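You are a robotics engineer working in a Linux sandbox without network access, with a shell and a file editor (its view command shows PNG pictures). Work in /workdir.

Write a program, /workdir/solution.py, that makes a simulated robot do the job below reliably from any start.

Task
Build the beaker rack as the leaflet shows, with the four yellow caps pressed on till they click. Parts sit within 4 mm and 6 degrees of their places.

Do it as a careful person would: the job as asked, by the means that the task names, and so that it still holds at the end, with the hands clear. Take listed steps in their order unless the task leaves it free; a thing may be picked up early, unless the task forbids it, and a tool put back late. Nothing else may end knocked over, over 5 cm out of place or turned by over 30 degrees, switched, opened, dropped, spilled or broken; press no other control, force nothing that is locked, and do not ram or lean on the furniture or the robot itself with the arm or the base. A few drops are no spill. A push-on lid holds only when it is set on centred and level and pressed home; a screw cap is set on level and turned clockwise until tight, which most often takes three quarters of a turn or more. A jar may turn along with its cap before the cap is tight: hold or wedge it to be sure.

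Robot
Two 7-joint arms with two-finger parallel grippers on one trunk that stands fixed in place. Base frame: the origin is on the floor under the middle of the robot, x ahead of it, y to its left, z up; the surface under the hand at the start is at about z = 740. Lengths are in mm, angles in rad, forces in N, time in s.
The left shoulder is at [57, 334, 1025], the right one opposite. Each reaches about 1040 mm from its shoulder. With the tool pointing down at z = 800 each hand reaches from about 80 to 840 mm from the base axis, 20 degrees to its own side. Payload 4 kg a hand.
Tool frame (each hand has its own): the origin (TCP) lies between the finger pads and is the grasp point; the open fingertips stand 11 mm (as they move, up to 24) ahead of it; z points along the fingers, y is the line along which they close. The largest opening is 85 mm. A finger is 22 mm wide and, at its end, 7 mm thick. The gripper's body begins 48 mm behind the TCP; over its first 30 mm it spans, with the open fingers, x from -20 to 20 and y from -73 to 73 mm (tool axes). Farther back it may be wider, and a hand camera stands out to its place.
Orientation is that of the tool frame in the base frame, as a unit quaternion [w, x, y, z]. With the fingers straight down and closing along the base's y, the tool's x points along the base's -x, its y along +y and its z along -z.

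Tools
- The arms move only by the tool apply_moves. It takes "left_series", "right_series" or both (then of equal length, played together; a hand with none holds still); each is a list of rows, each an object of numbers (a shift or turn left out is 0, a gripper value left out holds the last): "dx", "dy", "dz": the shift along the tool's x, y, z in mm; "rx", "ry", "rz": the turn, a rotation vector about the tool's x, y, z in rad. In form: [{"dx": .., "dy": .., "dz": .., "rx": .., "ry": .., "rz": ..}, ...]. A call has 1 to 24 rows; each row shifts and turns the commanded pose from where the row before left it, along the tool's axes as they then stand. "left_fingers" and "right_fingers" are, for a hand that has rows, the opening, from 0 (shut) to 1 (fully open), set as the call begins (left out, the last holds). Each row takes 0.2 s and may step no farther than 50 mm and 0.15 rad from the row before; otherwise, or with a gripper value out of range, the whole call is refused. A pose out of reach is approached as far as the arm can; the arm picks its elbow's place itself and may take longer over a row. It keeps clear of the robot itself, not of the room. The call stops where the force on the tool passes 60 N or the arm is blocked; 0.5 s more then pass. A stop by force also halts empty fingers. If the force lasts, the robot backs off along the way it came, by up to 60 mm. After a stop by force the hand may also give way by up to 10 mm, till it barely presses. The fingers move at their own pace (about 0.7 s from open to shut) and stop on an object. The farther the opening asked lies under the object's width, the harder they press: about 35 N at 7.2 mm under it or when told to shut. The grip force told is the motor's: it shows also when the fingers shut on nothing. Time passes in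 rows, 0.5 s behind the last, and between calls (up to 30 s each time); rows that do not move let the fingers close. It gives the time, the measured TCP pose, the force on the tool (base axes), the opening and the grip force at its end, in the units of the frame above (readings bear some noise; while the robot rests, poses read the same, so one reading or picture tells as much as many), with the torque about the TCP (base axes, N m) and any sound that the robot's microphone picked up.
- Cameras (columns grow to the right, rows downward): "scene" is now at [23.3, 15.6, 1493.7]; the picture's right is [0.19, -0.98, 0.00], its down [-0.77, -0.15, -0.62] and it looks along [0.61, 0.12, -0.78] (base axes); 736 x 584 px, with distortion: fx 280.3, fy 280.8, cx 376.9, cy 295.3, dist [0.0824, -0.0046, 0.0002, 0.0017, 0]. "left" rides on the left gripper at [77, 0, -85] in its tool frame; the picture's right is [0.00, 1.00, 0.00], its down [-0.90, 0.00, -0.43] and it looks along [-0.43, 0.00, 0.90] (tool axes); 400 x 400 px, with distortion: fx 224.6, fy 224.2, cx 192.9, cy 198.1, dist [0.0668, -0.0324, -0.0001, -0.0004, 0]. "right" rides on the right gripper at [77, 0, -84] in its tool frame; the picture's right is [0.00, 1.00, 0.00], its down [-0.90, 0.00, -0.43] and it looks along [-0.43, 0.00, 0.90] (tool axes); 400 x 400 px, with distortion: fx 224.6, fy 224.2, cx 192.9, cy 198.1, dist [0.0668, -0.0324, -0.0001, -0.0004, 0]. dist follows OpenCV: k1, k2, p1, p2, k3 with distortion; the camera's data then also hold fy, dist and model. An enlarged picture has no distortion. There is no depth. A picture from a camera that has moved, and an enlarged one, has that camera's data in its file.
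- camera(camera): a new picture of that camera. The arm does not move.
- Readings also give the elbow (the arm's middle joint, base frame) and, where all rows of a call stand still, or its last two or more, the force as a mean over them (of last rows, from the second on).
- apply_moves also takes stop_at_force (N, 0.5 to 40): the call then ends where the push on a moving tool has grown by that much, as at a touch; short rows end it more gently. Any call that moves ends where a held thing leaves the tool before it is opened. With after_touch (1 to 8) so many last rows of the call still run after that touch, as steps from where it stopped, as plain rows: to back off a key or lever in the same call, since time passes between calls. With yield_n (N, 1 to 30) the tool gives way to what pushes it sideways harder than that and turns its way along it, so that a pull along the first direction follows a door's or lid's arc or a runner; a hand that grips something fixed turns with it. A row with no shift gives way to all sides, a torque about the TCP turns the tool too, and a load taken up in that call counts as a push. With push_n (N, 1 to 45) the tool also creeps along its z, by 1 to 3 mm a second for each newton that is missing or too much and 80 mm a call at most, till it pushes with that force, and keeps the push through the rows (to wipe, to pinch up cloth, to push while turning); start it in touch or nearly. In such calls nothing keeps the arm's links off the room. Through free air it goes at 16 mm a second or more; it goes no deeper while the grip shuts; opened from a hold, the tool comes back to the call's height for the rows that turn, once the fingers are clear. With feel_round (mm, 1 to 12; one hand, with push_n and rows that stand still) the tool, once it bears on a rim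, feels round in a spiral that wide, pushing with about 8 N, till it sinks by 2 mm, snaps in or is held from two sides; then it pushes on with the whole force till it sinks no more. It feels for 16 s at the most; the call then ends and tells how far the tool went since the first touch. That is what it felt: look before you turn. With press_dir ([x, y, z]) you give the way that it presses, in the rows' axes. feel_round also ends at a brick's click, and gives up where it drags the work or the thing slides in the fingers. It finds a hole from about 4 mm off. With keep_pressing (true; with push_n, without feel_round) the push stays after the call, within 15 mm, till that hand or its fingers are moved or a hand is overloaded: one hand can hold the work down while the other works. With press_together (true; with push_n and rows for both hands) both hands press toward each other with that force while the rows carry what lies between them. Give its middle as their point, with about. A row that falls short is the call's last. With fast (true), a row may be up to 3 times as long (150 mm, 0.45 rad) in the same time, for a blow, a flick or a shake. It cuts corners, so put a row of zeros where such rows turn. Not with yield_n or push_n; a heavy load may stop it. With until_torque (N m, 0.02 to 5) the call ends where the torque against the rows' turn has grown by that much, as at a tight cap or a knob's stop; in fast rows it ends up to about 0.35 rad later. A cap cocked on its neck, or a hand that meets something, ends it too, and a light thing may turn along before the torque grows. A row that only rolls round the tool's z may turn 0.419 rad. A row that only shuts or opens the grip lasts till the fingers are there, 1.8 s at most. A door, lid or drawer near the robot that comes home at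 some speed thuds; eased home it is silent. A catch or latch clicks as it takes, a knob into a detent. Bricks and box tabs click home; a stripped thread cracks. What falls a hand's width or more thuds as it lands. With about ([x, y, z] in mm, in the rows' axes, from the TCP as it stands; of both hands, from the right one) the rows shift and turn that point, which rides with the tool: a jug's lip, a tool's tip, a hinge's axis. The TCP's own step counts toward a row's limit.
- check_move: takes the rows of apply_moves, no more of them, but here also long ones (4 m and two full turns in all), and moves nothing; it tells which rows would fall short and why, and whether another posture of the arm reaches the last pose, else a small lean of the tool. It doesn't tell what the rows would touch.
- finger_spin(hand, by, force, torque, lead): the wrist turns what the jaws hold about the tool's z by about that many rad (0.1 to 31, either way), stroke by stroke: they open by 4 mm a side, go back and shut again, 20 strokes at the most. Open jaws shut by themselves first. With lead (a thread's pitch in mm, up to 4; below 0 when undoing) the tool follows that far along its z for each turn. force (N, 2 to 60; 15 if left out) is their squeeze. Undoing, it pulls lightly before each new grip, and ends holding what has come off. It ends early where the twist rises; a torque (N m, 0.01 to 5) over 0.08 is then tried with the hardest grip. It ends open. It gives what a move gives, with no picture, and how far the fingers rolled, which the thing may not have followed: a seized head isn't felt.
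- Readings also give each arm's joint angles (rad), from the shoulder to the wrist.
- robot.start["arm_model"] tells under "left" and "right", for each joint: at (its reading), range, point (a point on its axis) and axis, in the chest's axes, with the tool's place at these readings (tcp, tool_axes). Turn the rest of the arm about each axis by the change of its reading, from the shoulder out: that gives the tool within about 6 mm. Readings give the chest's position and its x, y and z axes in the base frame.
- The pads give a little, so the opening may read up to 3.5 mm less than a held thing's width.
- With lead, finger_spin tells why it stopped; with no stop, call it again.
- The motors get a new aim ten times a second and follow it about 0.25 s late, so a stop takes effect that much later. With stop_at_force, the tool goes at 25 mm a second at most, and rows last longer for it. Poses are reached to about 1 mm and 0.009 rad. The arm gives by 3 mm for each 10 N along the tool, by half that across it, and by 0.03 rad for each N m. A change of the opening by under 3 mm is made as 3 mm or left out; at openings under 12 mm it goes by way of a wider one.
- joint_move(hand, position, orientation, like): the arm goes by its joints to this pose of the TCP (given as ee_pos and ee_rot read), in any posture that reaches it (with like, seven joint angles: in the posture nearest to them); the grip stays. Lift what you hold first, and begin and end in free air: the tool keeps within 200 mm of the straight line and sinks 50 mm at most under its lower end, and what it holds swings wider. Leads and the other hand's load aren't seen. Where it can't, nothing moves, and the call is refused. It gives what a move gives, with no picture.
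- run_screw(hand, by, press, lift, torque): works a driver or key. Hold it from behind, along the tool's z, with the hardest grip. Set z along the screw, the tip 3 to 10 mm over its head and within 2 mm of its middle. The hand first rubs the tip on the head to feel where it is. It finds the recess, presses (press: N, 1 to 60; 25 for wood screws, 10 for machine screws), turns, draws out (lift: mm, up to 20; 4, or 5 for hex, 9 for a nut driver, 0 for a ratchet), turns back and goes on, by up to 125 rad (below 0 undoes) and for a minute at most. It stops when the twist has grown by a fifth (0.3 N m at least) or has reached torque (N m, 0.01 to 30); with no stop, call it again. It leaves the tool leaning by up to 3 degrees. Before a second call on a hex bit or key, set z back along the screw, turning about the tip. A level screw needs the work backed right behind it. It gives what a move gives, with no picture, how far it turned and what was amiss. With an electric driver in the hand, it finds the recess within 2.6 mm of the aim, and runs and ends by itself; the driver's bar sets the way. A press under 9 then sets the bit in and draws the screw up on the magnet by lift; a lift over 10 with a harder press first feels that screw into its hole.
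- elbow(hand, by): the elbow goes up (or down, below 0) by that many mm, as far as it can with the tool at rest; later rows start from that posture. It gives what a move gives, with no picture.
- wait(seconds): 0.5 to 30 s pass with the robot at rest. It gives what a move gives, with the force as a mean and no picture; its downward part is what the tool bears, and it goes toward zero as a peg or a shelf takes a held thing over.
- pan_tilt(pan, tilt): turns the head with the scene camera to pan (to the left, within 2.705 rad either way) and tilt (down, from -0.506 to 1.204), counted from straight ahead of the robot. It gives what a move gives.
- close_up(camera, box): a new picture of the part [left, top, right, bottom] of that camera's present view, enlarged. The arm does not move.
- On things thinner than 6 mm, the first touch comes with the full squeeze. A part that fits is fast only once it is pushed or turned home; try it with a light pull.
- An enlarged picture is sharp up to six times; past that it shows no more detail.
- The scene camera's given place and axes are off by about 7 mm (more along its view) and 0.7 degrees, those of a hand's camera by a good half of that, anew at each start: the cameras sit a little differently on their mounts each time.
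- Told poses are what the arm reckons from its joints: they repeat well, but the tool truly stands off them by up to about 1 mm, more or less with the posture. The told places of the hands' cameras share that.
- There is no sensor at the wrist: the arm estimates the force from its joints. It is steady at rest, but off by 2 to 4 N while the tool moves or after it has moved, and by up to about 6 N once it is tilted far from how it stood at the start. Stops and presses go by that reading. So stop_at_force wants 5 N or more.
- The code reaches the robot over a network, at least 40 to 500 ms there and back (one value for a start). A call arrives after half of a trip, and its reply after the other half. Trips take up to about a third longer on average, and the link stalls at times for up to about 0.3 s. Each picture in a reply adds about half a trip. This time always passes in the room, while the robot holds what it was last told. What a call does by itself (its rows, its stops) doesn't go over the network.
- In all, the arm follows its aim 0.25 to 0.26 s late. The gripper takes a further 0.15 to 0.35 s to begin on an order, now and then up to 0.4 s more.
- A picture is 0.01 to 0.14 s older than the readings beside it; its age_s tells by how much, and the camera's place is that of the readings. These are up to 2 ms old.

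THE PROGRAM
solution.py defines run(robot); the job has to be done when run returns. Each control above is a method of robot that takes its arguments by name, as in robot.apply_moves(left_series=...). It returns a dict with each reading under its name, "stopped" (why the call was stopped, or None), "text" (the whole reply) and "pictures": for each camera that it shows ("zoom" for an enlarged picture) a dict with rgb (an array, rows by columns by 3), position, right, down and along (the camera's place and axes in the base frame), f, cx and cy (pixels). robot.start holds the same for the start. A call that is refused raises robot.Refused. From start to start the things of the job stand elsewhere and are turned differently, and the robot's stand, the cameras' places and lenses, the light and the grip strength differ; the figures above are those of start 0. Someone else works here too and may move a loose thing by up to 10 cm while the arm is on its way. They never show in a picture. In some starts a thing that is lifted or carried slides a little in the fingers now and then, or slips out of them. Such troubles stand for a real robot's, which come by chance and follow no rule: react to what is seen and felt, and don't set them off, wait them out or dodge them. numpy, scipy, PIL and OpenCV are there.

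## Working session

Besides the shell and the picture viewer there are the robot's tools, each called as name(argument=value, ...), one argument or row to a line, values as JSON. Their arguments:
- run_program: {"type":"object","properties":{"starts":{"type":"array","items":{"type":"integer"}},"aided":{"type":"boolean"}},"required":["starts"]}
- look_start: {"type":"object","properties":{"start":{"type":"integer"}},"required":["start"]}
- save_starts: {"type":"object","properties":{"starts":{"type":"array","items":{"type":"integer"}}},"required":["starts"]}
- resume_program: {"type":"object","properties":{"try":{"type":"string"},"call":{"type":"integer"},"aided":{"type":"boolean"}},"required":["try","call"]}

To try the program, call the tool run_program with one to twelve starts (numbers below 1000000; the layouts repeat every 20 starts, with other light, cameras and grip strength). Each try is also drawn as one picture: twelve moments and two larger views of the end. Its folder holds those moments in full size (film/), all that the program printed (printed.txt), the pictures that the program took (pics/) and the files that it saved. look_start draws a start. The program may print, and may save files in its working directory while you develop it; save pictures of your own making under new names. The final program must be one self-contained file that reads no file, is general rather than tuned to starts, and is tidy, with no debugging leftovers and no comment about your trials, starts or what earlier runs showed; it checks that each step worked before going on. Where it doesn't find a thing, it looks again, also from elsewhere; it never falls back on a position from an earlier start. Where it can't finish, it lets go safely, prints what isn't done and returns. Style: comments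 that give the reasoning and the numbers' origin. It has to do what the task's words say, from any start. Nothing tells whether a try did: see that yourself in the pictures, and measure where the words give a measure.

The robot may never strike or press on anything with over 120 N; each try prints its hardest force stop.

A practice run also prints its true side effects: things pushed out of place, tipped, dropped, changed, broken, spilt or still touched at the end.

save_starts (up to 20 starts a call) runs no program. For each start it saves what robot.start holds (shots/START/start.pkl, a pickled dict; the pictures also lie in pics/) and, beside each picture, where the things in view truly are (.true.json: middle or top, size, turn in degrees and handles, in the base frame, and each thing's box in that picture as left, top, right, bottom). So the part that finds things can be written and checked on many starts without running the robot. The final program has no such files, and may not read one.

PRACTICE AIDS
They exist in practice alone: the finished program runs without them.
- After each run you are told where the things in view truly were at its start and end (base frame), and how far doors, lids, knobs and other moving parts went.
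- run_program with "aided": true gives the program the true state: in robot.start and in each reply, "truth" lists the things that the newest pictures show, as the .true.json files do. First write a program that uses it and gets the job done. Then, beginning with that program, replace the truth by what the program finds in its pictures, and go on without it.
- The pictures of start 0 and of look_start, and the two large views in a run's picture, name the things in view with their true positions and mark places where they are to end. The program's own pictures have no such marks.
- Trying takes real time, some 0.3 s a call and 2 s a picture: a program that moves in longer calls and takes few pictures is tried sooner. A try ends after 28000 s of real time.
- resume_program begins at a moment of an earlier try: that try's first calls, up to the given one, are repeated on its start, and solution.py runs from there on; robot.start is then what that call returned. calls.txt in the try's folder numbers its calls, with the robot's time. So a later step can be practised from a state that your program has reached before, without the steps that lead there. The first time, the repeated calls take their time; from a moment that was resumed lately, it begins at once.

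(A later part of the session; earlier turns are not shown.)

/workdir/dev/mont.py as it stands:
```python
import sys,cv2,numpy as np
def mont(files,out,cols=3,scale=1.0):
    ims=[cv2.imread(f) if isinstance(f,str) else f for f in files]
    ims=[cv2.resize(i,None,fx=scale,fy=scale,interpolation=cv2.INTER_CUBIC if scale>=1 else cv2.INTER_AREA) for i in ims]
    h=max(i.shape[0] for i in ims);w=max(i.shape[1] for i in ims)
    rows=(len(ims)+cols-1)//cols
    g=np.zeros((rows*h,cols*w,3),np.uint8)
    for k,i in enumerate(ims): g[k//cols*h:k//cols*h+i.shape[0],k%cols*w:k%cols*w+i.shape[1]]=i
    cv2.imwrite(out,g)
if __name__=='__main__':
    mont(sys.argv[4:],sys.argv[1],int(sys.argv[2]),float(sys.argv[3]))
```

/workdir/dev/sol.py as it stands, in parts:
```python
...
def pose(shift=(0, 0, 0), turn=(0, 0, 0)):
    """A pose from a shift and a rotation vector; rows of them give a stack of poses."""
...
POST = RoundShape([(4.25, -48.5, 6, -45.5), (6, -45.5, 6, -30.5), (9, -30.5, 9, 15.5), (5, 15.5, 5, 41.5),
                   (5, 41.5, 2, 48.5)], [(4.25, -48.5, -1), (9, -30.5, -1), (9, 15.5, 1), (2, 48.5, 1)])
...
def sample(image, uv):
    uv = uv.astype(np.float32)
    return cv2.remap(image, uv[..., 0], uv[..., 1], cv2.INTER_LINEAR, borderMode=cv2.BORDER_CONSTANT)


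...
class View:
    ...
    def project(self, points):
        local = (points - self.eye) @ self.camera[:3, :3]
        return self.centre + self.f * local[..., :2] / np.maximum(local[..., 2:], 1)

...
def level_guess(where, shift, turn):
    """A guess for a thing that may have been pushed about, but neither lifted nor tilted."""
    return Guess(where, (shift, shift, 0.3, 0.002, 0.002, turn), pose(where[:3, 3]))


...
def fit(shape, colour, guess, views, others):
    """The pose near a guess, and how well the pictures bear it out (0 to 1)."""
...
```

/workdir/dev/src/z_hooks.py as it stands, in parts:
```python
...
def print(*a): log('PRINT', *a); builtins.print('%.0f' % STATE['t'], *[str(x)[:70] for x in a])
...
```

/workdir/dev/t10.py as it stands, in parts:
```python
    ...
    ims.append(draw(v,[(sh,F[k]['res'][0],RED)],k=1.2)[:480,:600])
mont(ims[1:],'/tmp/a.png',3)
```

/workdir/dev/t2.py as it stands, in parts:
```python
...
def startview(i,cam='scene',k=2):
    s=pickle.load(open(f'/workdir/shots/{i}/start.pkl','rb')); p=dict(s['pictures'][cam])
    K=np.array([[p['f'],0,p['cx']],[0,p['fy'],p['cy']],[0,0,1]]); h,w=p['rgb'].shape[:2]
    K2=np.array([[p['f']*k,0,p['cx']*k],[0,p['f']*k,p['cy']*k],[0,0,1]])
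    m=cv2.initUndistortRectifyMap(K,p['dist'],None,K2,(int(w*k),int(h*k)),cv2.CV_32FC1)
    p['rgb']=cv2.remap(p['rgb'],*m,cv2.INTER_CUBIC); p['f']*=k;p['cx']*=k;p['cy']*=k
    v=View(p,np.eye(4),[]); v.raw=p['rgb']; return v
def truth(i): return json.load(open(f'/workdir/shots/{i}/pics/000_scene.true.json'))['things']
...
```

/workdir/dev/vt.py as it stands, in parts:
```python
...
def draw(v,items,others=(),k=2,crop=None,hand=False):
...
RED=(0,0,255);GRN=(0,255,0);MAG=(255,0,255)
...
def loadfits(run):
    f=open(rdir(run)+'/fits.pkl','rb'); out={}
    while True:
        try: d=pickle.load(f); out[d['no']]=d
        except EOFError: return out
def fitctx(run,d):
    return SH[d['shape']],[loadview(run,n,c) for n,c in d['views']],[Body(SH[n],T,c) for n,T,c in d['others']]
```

```bash
cd /workdir && cut -c13-190 runs/014_start0/log.txt | grep -v "fit BASE.*q 0.[56]" | head -120
```

```text
 CALIBRATE None None call 2
  #1 seek_base BASE [3] q 0.68 469.1 65.4 755.1 | 0.7 -0.6 0.6 ERR [ 6.1 15.4 -4.9] yaw -0.4 tilt 0.9/0 0.1s
  #2 seek_base BASE [4] q 0.69 468.8 65.1 755.0 | 0.6 -0.4 0.6 ERR [ 5.8 15.1 -5. ] yaw -0.4 tilt 0.7/0 0.1s
  #3 seek_base BASE [6] q 0.64 462.6 48.8 771.4 | -0.3 0.3 0.6 ERR [-0.4 -1.2 11.4] yaw -0.4 tilt 0.4/0 0.1s
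  #4 seek_base BASE [8] q 0.66 459.4 47.5 770.7 | 0.1 0.3 0.6 ERR [-3.6 -2.5 10.7] yaw -0.4 tilt 0.4/0 0.1s
  #5 seek_base BASE [10] q 0.65 461.0 51.2 771.0 | 0.4 -0.1 0.6 ERR [-2.   1.2 11. ] yaw -0.4 tilt 0.4/0 0.1s
  #6 seek_base BASE [13] q 0.63 464.1 49.6 752.1 | 0.3 -0.1 0.2 ERR [ 1.1 -0.4 -7.9] yaw -0.8 tilt 0.4/0 0.1s
  #7 seek_base BASE [15] q 0.66 465.0 52.3 752.3 | 0.5 0.3 0.2 ERR [ 2.   2.3 -7.7] yaw -0.8 tilt 0.6/0 0.1s
  #8 seek_base BASE [17] q 0.64 460.5 53.7 752.4 | -0.1 0.3 0.2 ERR [-2.5  3.7 -7.6] yaw -0.8 tilt 0.3/0 0.0s
 MOUNTS {'scene': '3.4 -1.7 -8.1 | -0.4 0.6 -0.1', 'left': '2.1 3.1 -7.4 | 0.3 0.2 -0.1', 'right': '-1.9 -2.0 11.2 | 0.1 0.3 0.3'} ERR [-1.1  0.7  0. ] yaw -0.7 tilt 0.0/0
  #23 seek FRAME [19] q 0.79 466.8 349.3 753.1 | 0.1 -0.3 -3.0 ERR [ 1.8  1.3 -0.9] yaw -0.0 tilt 0.3/0 0.5s
  #24 seek BLUE_TRIO [19] q 0.75 438.4 -288.6 772.0 | -0.5 -0.2 2.4 ERR [-1.6  0.4 -0. ] yaw -0.6 tilt 0.5/0 0.5s
 PLAN ('0.08', 'right', (4, 18), 'pick', array([ 429.6, -152.7,  792.8]), 'yaw 2', array([ 25.,   0., -97.]), 'place yaw 90', array([ -0.,  25., -97.])) 0.1s
 TAKE grey divider 0 call 19
  #25 fit GREY [22] q 0.84 432.9 -153.5 770.9 | -0.5 -0.2 2.4 ERR [-0.1 -0.5 -1.1] yaw -0.6 tilt 0.5/0 0.0s
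   call 24 right [429.5, -153.9, 792.8] F [-0.2, -0.8, 0.8] 18.1  
 INSERT grey divider 0 call 26
  #29 fit GREY [28, 29, 30] q 0.71 519.0 51.1 829.7 | -0.3 -0.3 89.6 ERR [ 0.   0.1 -0.3] yaw -0.4 tilt 0.4/0 0.2s
   call 32 right [519.7, 48.0, 794.0] F [-1.5, -1.2, 5.2] 4.1  
 CHECK grey divider 0 call 34
  #33 fit GREY [35, 36, 37] q 0.81 518.9 51.6 773.1 | 0.2 0.2 90.5 ERR [-1.1  0.6  0.1] yaw -0.5 tilt 0.3/0 0.2s
 PLAN ('0.07', 'right', (4, 18), 'pick', array([ 431. , -186.7,  793.1]), 'yaw 2', array([ 25.,   0., -97.]), 'place yaw 90', array([ -0.,  25., -97.])) 0.0s
 TAKE grey divider 1 call 37
  #34 fit GREY [39] q 0.85 434.5 -187.4 771.2 | -0.5 -0.2 2.4 ERR [-0.5 -0.4 -0.8] yaw -0.6 tilt 0.5/0 0.0s
   call 41 right [431.4, -187.2, 793.4] F [0.3, 0.0, -1.1] 18.1  
 INSERT grey divider 1 call 43
  #38 fit GREY [45, 46, 47] q 0.79 461.1 51.3 828.2 | -0.0 0.1 90.0 ERR [-0.9  0.3 -0.8] yaw 0.0 tilt 0.1/0 0.1s
   call 49 right [462.8, 48.1, 794.5] F [-0.2, -0.9, 5.2] 4.1  
 CHECK grey divider 1 call 51
  #42 fit GREY [52, 53, 54] q 0.85 462.0 51.7 772.8 | 0.1 0.2 90.5 ERR [-1.   0.7 -0.2] yaw -0.5 tilt 0.2/0 0.2s
 PLAN ('0.06', 'right', (4, 18), 'pick', array([ 432.5, -220.6,  793.4]), 'yaw 2', array([ 25.,   0., -97.]), 'place yaw 90', array([ -0.,  25., -97.])) 0.0s
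 TAKE grey divider 2 call 54
  #43 fit GREY [56] q 0.84 436.2 -221.5 771.5 | -0.5 -0.2 2.4 ERR [-0.8 -0.5 -0.5] yaw -0.6 tilt 0.5/0 0.0s
   call 58 right [433.1, -221.2, 793.6] F [0.0, 0.8, 0.3] 18.1  
 INSERT grey divider 2 call 60
  #47 fit GREY [62, 63, 64] q 0.71 403.9 51.2 827.2 | 0.1 0.0 90.2 ERR [-0.1  0.2 -0.8] yaw 0.2 tilt 0.1/0 0.2s
   call 66 right [406.0, 47.5, 795.0] F [-1.4, -1.1, 6.8] 4.1  
 CHECK grey divider 2 call 68
  #51 fit GREY [69, 70, 71] q 0.78 405.4 51.4 772.8 | -0.2 -0.1 90.1 ERR [-0.6  0.4 -0.2] yaw 0.1 tilt 0.2/0 0.2s
 PLAN ('0.46', 'right', (4, 18), 'pick', array([ 463.6, -253.4,  794. ]), 'yaw 2', array([ 15.,  -0., -99.]), 'place yaw 0', array([ 15.,   0., -99.])) 0.2s
 TAKE blue divider 3 call 71
  #52 fit BLUE [73] q 0.83 438.3 -255.3 771.7 | -0.5 -0.2 2.4 ERR [ 0.3 -0.3 -0.3] yaw -0.6 tilt 0.6/0 0.1s
   call 75 right [464.4, -253.4, 794.2] F [1.0, 0.9, -0.1] 18.1  
 INSERT blue divider 3 call 77
  #54 fit BASE [80] q 0.74 461.9 52.0 759.1 | 0.1 -0.1 0.3 ERR [-1.1  2.  -0.9] yaw -0.7 tilt 0.1/0 0.1s
  #56 fit BLUE [79, 80, 81] q 0.73 461.5 108.3 850.5 | 0.0 0.4 -0.3 ERR [-0.5  0.3  0.5] yaw -0.3 tilt 0.4/0 0.1s
   call 83 right [489.5, 107.9, 795.3] F [0.1, -2.0, 4.7] 4.1  
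 CHECK blue divider 3 call 85
  #58 fit BASE [87] q 0.70 461.9 51.8 758.9 | 0.0 -0.1 0.3 ERR [-1.1  1.8 -1.1] yaw -0.7 tilt 0.1/0 0.1s
  #60 fit BLUE [86, 87, 88] q 0.80 462.5 108.2 773.1 | -0.2 0.1 0.3 ERR [-0.5  0.2  0.1] yaw -0.7 tilt 0.2/0 0.1s
 PLAN ('0.45', 'right', (4, 18), 'pick', array([ 465. , -287.3,  794.3]), 'yaw 2', array([ 15.,  -0., -99.]), 'place yaw 0', array([ 15.,   0., -99.])) 0.2s
 TAKE blue divider 4 call 88
  #61 fit BLUE [90] q 0.85 439.5 -289.2 772.0 | -0.5 -0.2 2.4 ERR [-0.5 -0.2  0. ] yaw -0.6 tilt 0.5/0 0.0s
   call 92 right [466.3, -287.8, 795.1] F [0.6, 0.1, -0.3] 18.1  
 INSERT blue divider 4 call 94
  #64 fit BASE [98] q 0.70 462.4 50.2 759.8 | -0.0 -0.0 0.3 ERR [-0.6  0.2 -0.2] yaw -0.7 tilt 0.1/0 0.1s
  #65 fit BLUE [96, 97, 98] q 0.76 459.8 51.1 848.9 | 0.4 -0.2 0.4 ERR [-0.2  0.1 -0.1] yaw -0.6 tilt 0.4/0 0.2s
   call 100 right [490.4, 50.4, 796.1] F [0.8, 0.1, 0.5] 4.1 stopped in row 22 (right hand): the force on the tool changed by as much as was  
 CHECK blue divider 4 call 102
  #67 fit BASE [104] q 0.72 462.1 51.7 758.9 | 0.0 -0.1 0.4 ERR [-0.9  1.7 -1.1] yaw -0.6 tilt 0.1/0 0.1s
  #69 fit BLUE [103, 104, 105] q 0.84 462.9 50.5 773.1 | -0.1 0.0 0.1 ERR [-1.1  0.5  0.1] yaw 0.1 tilt 0.1/0 0.1s
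 PLAN ('0.44', 'right', (4, 18), 'pick', array([ 466.4, -321.3,  794.6]), 'yaw 2', array([ 15.,  -0., -99.]), 'place yaw 0', array([ 15.,   0., -99.])) 0.1s
 TAKE blue divider 5 call 105
  #70 fit BLUE [107] q 0.84 441.2 -323.1 772.4 | -0.5 -0.2 2.4 ERR [ 0.2 -0.1  0.4] yaw -0.6 tilt 0.5/0 0.0s
   call 109 right [466.9, -321.2, 794.4] F [0.0, 0.4, 0.5] 18.1  
 INSERT blue divider 5 call 111
  #74 fit BLUE [113, 114, 115] q 0.71 462.2 -6.1 848.5 | 0.2 0.4 0.0 ERR [-0.8 -0.1  0.5] yaw 0.0 tilt 0.5/0 0.2s
   call 117 right [488.7, -5.8, 796.0] F [0.0, 1.3, 1.2] 4.1 stopped in row 22 (right hand): the force on the tool changed by as much as was  
 CHECK blue divider 5 call 119
  #76 fit BASE [121] q 0.80 462.1 52.3 759.3 | 0.1 -0.1 0.4 ERR [-0.9  2.3 -0.7] yaw -0.6 tilt 0.1/0 0.1s
  #78 fit BLUE [120, 121, 122] q 0.81 462.4 -6.8 773.1 | -1.5 0.1 0.4 ERR [-0.6 -0.8  0.1] yaw -0.6 tilt 1.5/0 0.2s
 PLAN ('0.04', 'left', (18, 36), 'pick', array([502.4, 415. , 799.8]), 'yaw -33', array([ 21., -13., -97.]), 'place yaw -45', array([ 18., -17., -97.])) 0.1s
 TAKE post 6 call 122
  #79 fit POST [126] q 0.67 502.2 413.4 791.9 | 0.1 -0.2 -3.0 ERR [-0.8  0.4 -0.1] yaw -0.0 tilt 0.2/0 0.0s
   call 128 left [499.7, 415.2, 798.9] F [0.7, 0.6, -0.3] 35.9  
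 INSERT post 6 call 130
  #80 fit BASE [132] q 0.36 462.2 50.8 759.9 | -0.0 -0.1 0.3 ERR [-0.8  0.8 -0.1] yaw -0.7 tilt 0.1/0 0.1s
  #81 fit BASE [133] q 0.73 462.8 51.4 759.1 | 0.2 0.1 0.4 ERR [-0.2  1.4 -0.9] yaw -0.6 tilt 0.2/0 0.1s
  #83 fit POST [132, 133, 134] q 0.49 570.5 -57.7 851.1 | 0.5 0.9 -15.2 ERR [-0.5 -0.7  2.1] yaw -0.0 tilt 1.0/1 0.2s
   call 136 left [568.6, -53.3, 816.1] F [-0.5, 1.4, 0.2] 17.8 stopped in row 10 (left hand): the force on the tool changed by as much as was a 
 CHECK post 6 call 138
  #84 fit BASE [139] q 0.37 462.2 50.7 759.9 | -0.0 -0.1 0.3 ERR [-0.8  0.7 -0.1] yaw -0.7 tilt 0.1/0 0.1s
  #87 fit POST [139, 140, 141] q 0.53 570.7 -57.1 810.0 | 0.2 0.1 -15.6 ERR [-1.3 -0.1  2. ] yaw -0.0 tilt 0.2/0 0.2s
 PLAN ('0.03', 'left', (18, 36), 'pick', array([500.1, 371. , 799.8]), 'yaw -33', array([ 21., -13., -97.]), 'place yaw -60', array([ 12., -21., -97.])) 0.0s
 TAKE post 7 call 141
  #88 fit POST [143] q 0.65 500.2 369.4 791.8 | 0.1 -0.2 -3.1 ERR [-0.8  0.4 -0.2] yaw -0.0 tilt 0.3/0 0.1s
   call 145 left [497.2, 370.4, 800.7] F [0.8, 2.4, -0.2] 36.3  
 INSERT post 7 call 147
  #89 fit BASE [149] q 0.19 462.1 50.7 760.0 | -0.0 0.0 0.2 ERR [-0.9  0.7 -0. ] yaw -0.8 tilt 0.0/0 0.1s
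  #90 seek_base BASE [149] q 0.14 661.1 82.7 701.4 | -0.2 0.0 13.5 ERR [198.1  32.7 -58.6] yaw 12.5 tilt 0.2/0 0.1s
 PRINT post: the base is out of sight
 FIND post 7 call 151
  #91 seek POST [154, 156, 158] q 0.29 337.6 39.5 778.6 | 89.9 1.7 -2.1 ERR [-18.4  98.5 -29.4] yaw 0.0 tilt 90.0/0 1.1s
  #92 fit POST [160, 162, 164] q 0.25 338.4 39.7 779.1 | 92.8 -1.4 5.1 ERR [-17.6  98.7 -28.9] yaw 0.0 tilt 92.7/0 0.2s
  #93 seek POST [166, 168, 170] q 0.40 337.9 84.4 782.1 | 84.0 11.4 -9.8 ERR [-18.1 143.4 -25.9] yaw 0.0 tilt 84.7/0 1.1s
  #94 fit POST [172, 174, 176] q 0.24 337.6 84.3 780.1 | 91.9 9.1 -5.3 ERR [-18.4 143.3 -27.9] yaw 0.0 tilt 92.3/0 0.2s
  #95 seek POST [178, 180, 182] q 0.41 491.4 209.3 748.4 | 123.2 -25.5 -118.6 ERR [ -5.6 -71.7 -43.6] yaw 0.0 tilt 93.1/0 1.1s
   call 183 right [507.6, 74.5, 913.2] F [-0.4, 0.0, -0.9] 85.1  {'right hand out of reach, approached as far as the arm can': 'row 8 (row 8: joint 1 at its end (1 is at the shou
 PRINT post: out of reach
   call 185 right [509.5, 74.4, 926.5] F [-0.2, 0.8, -2.0] 85.1  {'right hand out of reach, approached as far as the arm can': 'row 1 (row 1: joint 1 at its end (1 is at the shou
 Traceback (most recent call last):
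tion.py", line 1075, in build
tall(part)
~~~~^^^^^^
tion.py", line 1059, in install
d(part)
~^^^^^^
tion.py", line 1164, in g
lf, *a, **k)
tion.py", line 899, in find
[self.look_from(arm, T[:3, 3], radius, swing, 0.5, 250) for swing in (1.4, 0, -1.4)]
 ~~~~~~~~~~~~~~^^^^^^^^^^^^^^^^^^^^^^^^^^^^^^^^^^^^^^^^
tion.py", line 791, in look_from
vel(arm, arm.vantage(centre, swing, pitch, distance), opening=85)
~~~^^^^^^^^^^^^^^^^^^^^^^^^^^^^^^^^^^^^^^^^^^^^^^^^^^^^^^^^^^^^^^
tion.py", line 919, in travel
(*stops, goal, goal, step=30 if part else 45, opening=opening)
^^^^^^^^^^^^^^^^^^^^^^^^^^^^^^^^^^^^^^^^^^^^^^^^^^^^^^^^^^^^^^
tion.py", line 636, in move
ouble(stopped or 'out of reach')
```

```bash
cd /workdir/dev && cat > show.py <<'EOF'
"""show.py run fitno... : draws the views of these fits"""
from vt import *
run=sys.argv[1]; F=loadfits(run); ims=[]; H=int(sys.argv[2])
for a in sys.argv[3:]:
    crop=None
    if a.endswith('c'): crop=60; a=a[:-1]
    d=F[int(a)]; sh,vs,ot=fitctx(run,d)
    for v in vs:
        im=draw(v,[(sh,d['res'][0],RED)],ot,k=2 if crop else H/v.size[1],hand=not crop,crop=crop)
        s=min(H/im.shape[0],H*1.27/im.shape[1]); im=cv2.resize(im,None,fx=s,fy=s,interpolation=cv2.INTER_AREA if s<1 else cv2.INTER_CUBIC)
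        cv2.putText(im,'#%s v%d'%(a,v.no),(3,14),0,0.45,(0,255,255),1); ims.append(im)
mont(ims,'/tmp/a.png',min(len(ims),3 if H>280 else 4))
EOF
python show.py 014 330 83 89 87c
```

```text
(no output)
```

View /tmp/a.png

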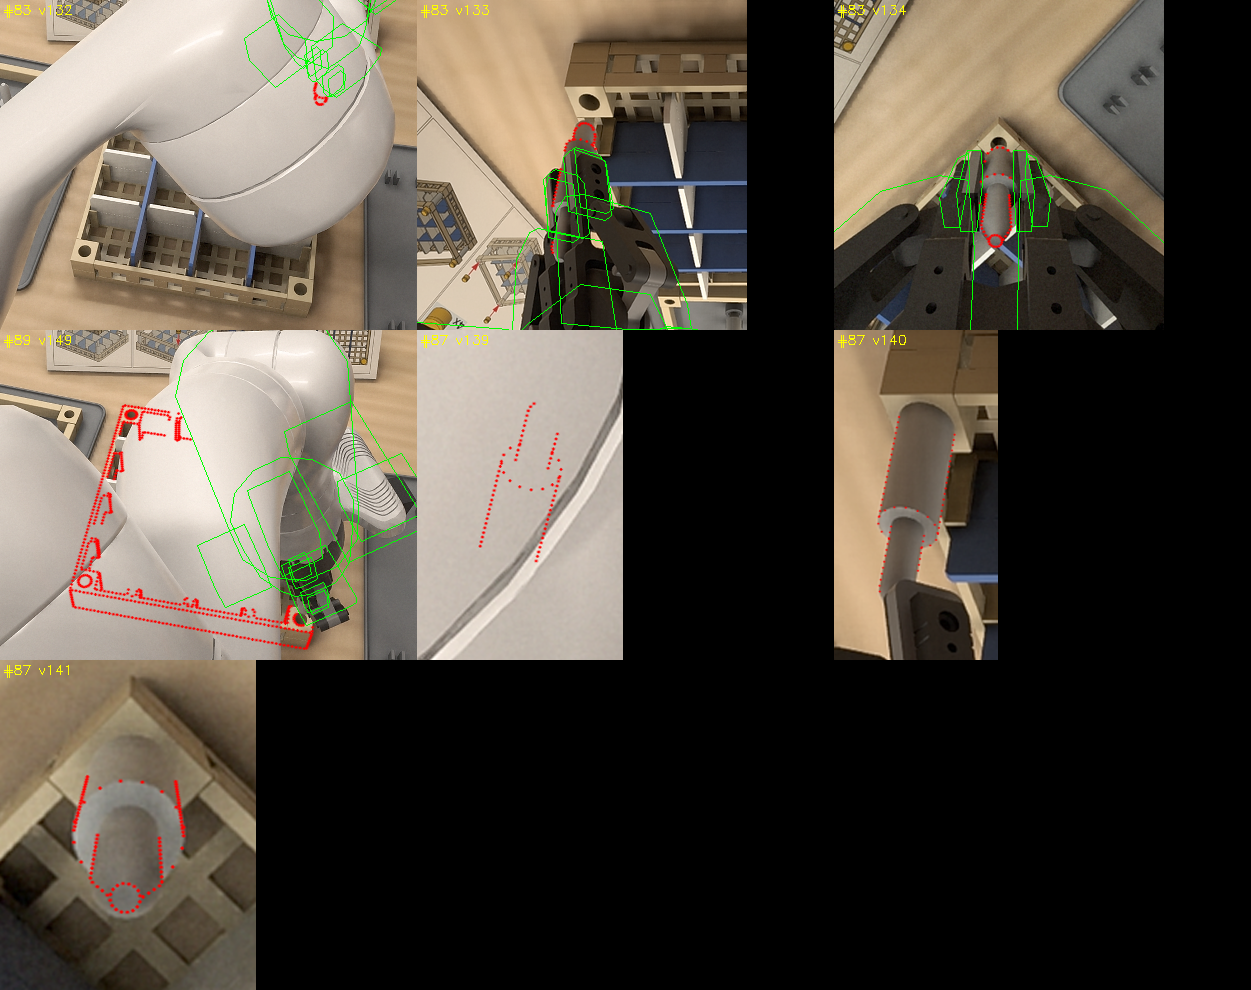

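```bash
cd /workdir && python - <<'EOF'
import pickle,numpy as np
np.set_printoptions(suppress=True,precision=3,linewidth=200)
s=pickle.load(open('shots/0/start.pkl','rb'))
for side in ('right','left'):
    m=s['arm_model'][side]
    for k,v in m.items(): print(side,k,np.array(v).tolist() if k in('at','range') else np.array(v).round(2).tolist())
EOF
sed -n '178,186p' runs/014_start0/calls.txt | cut -c1-250; grep -n "out of reach" runs/014_start0/log.txt | cut -c1-300 | head -3; ls dev
```

```text
right at [0.1206, 0.62291, -0.60947, 1.23639, 0.34715, 1.38387, 2.43788]
right range [[-3.05433, 3.05433], [-2.19911, 2.19911], [-3.05433, 3.05433], [0.03491, 2.53073], [-3.05433, 3.05433], [-2.04204, 2.04204], [-3.05433, 3.05433]]
right point [[60.0, -330.0, -128.4], [60.6, -335.3, 0.0], [183.2, -326.9, 170.9], [301.5, -307.3, 343.9], [454.2, -170.0, 307.4], [533.4, -102.5, 287.8], [533.4, -102.4, 120.3]]
right axis [[0.0, 0.0, 1.0], [-0.12, 0.99, 0.0], [-0.58, -0.07, -0.81], [-0.56, 0.76, 0.33], [-0.75, -0.64, 0.19], [-0.65, 0.76, -0.0], [-0.0, -0.0, 1.0]]
178 358.2 s close_up
179 362.8 s apply_moves
180 363.2 s close_up
181 368.1 s apply_moves
182 368.6 s close_up
183 373.0 s apply_moves
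184 374.1 s apply_moves
185 375.1 s apply_moves
146: 373.0   364   call 183 right [507.6, 74.5, 913.2] F [-0.4, 0.0, -0.9] 85.1  {'right hand out of reach, approached as far as the arm can': 'row 8 (row 8: joint 1 at its end (1 is at the shoulder); short by 26.0 mm and 0.017 rad)'}
147: 373.0   364 PRINT post: out of reach
148: 375.1   366   call 185 right [509.5, 74.4, 926.5] F [-0.2, 0.8, -2.0] 85.1  {'right hand out of reach, approached as far as the arm can': 'row 1 (row 1: joint 1 at its end (1 is at the shoulder); short by 7.0 mm and 0.0 rad)'}
aided1.py
aided2.py
aided3.py
all0.png
all1.png
arm.py
build.sh
calib0.py
lc.npy
lib0.py
lib1.py
m.png
m2.png
meas.py
meas2.py
mont.py
rc.npy
show.py
sol.py
src
sum3.py
t1.py
t10.py
t11.py
t12.py
t13.py
t2.py
t3.py
t4.py
vt.pyTraceback (most recent call last):
  File "<stdin>", line 6, in <module>
numpy._core._exceptions._UFuncOutputCastingError: Cannot cast ufunc 'multiply' output from dtype('float64') to dtype('bool') with casting rule 'same_kind'
```

```bash
cd /workdir/dev && python show.py 014 330 91 && python - <<'EOF'
from vt import *
F=loadfits('014'); d=F[91]; sh,vs,ot=fitctx('014',d)
T=pose((356,-59,808.5))
print(fit(POST,'grey',level_guess(T,3,.02),vs,ot))
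for v in vs: print(v.p.keys(), v.eye); break
EOF
```

```text
(array([[  1.  ,   0.  ,   0.  , 355.13],
       [ -0.  ,   1.  ,  -0.  , -58.09],
       [ -0.  ,   0.  ,   1.  , 808.37],
       [  0.  ,   0.  ,   0.  ,   1.  ]]), np.float64(0.5413690978614205))
dict_keys(['position', 'right', 'down', 'along', 'f', 'cx', 'cy', 'age_s', 'png', 'hands', 'mount', 'truth', 'rgb']) [  20.29   11.54 1501.05]
```

View /tmp/a.png

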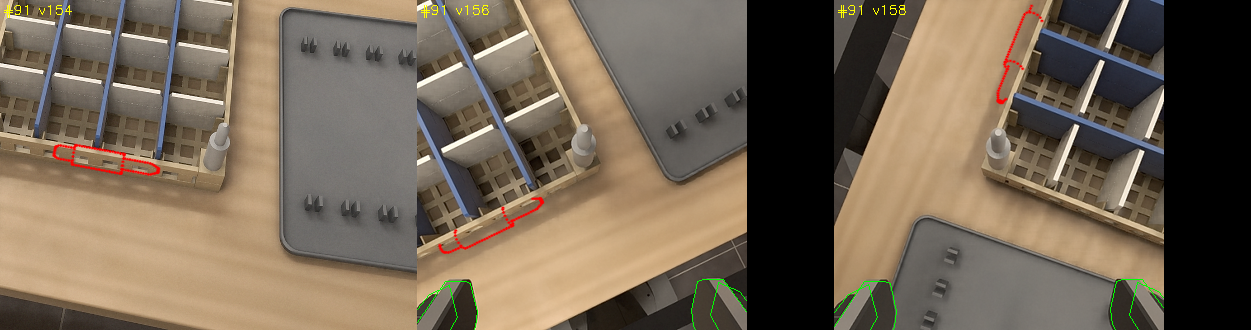

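```bash
cd /workdir/dev && cat > t14.py <<'EOF'
from t2 import *
def patch(v,c,r,z):
    P=np.stack(np.broadcast_arrays(c[0]+np.arange(-r,r,1.)[:,None],c[1]+np.arange(-r,r,1.),z),-1)
    return sample(v.rgb,v.project(P)).reshape(-1,3)
for i in range(20):
    v=startview(i,k=1.5); tr=truth(i)
    b=np.percentile(patch(v,tr[0]['centre'],80,745),85,axis=0); g=np.array([215,190,145])/b
    t=np.median(patch(v,np.array(tr[7]['centre'])+[-70,0,0],20,744),0)*g
    w=np.median(patch(v,np.array(tr[0]['centre'])+[-170,0,0],20,740),0)*g
    print(i,b.round(),'tray',t.round(),'wood',w.round())
EOF
python t14.py | paste - -
```

```text
0 [219. 191. 150.] tray [104. 102.  94.] wood [202. 167. 122.]	1 [239. 224. 184.] tray [139. 136. 126.] wood [199. 164. 120.]
2 [217. 189. 152.] tray [138. 135. 126.] wood [223. 189. 141.]	3 [244. 229. 187.] tray [138. 128. 119.] wood [220. 174. 128.]
4 [235. 216. 176.] tray [135. 130. 120.] wood [202. 165. 121.]	5 [241. 201. 154.] tray [135. 128. 118.] wood [210. 168. 121.]
6 [228. 215. 177.] tray [135. 130. 122.] wood [211. 173. 125.]	7 [224. 210. 173.] tray [147. 141. 128.] wood [218. 183. 133.]
8 [212. 192. 153.] tray [133. 129. 121.] wood [217. 180. 131.]	9 [239. 205. 158.] tray [137. 132. 123.] wood [212. 172. 126.]
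10 [243. 214. 169.] tray [117. 112. 103.] wood [207. 168. 122.]	11 [244. 237. 199.] tray [151. 137. 124.] wood [219. 181. 132.]
12 [248. 232. 185.] tray [135. 128. 120.] wood [220. 178. 130.]	13 [228. 209. 173.] tray [136. 133. 123.] wood [211. 176. 130.]
14 [212. 195. 159.] tray [127. 126. 118.] wood [213. 177. 128.]	15 [244. 223. 179.] tray [136. 127. 117.] wood [196. 154. 110.]
16 [210. 207. 181.] tray [133. 127. 118.] wood [197. 159. 116.]	17 [214. 202. 172.] tray [133. 133. 125.] wood [210. 175. 130.]
18 [224. 201. 160.] tray [134. 131. 121.] wood [210. 175. 128.]	19 [209. 191. 160.] tray [135. 132. 125.] wood [214. 177. 131.]
```

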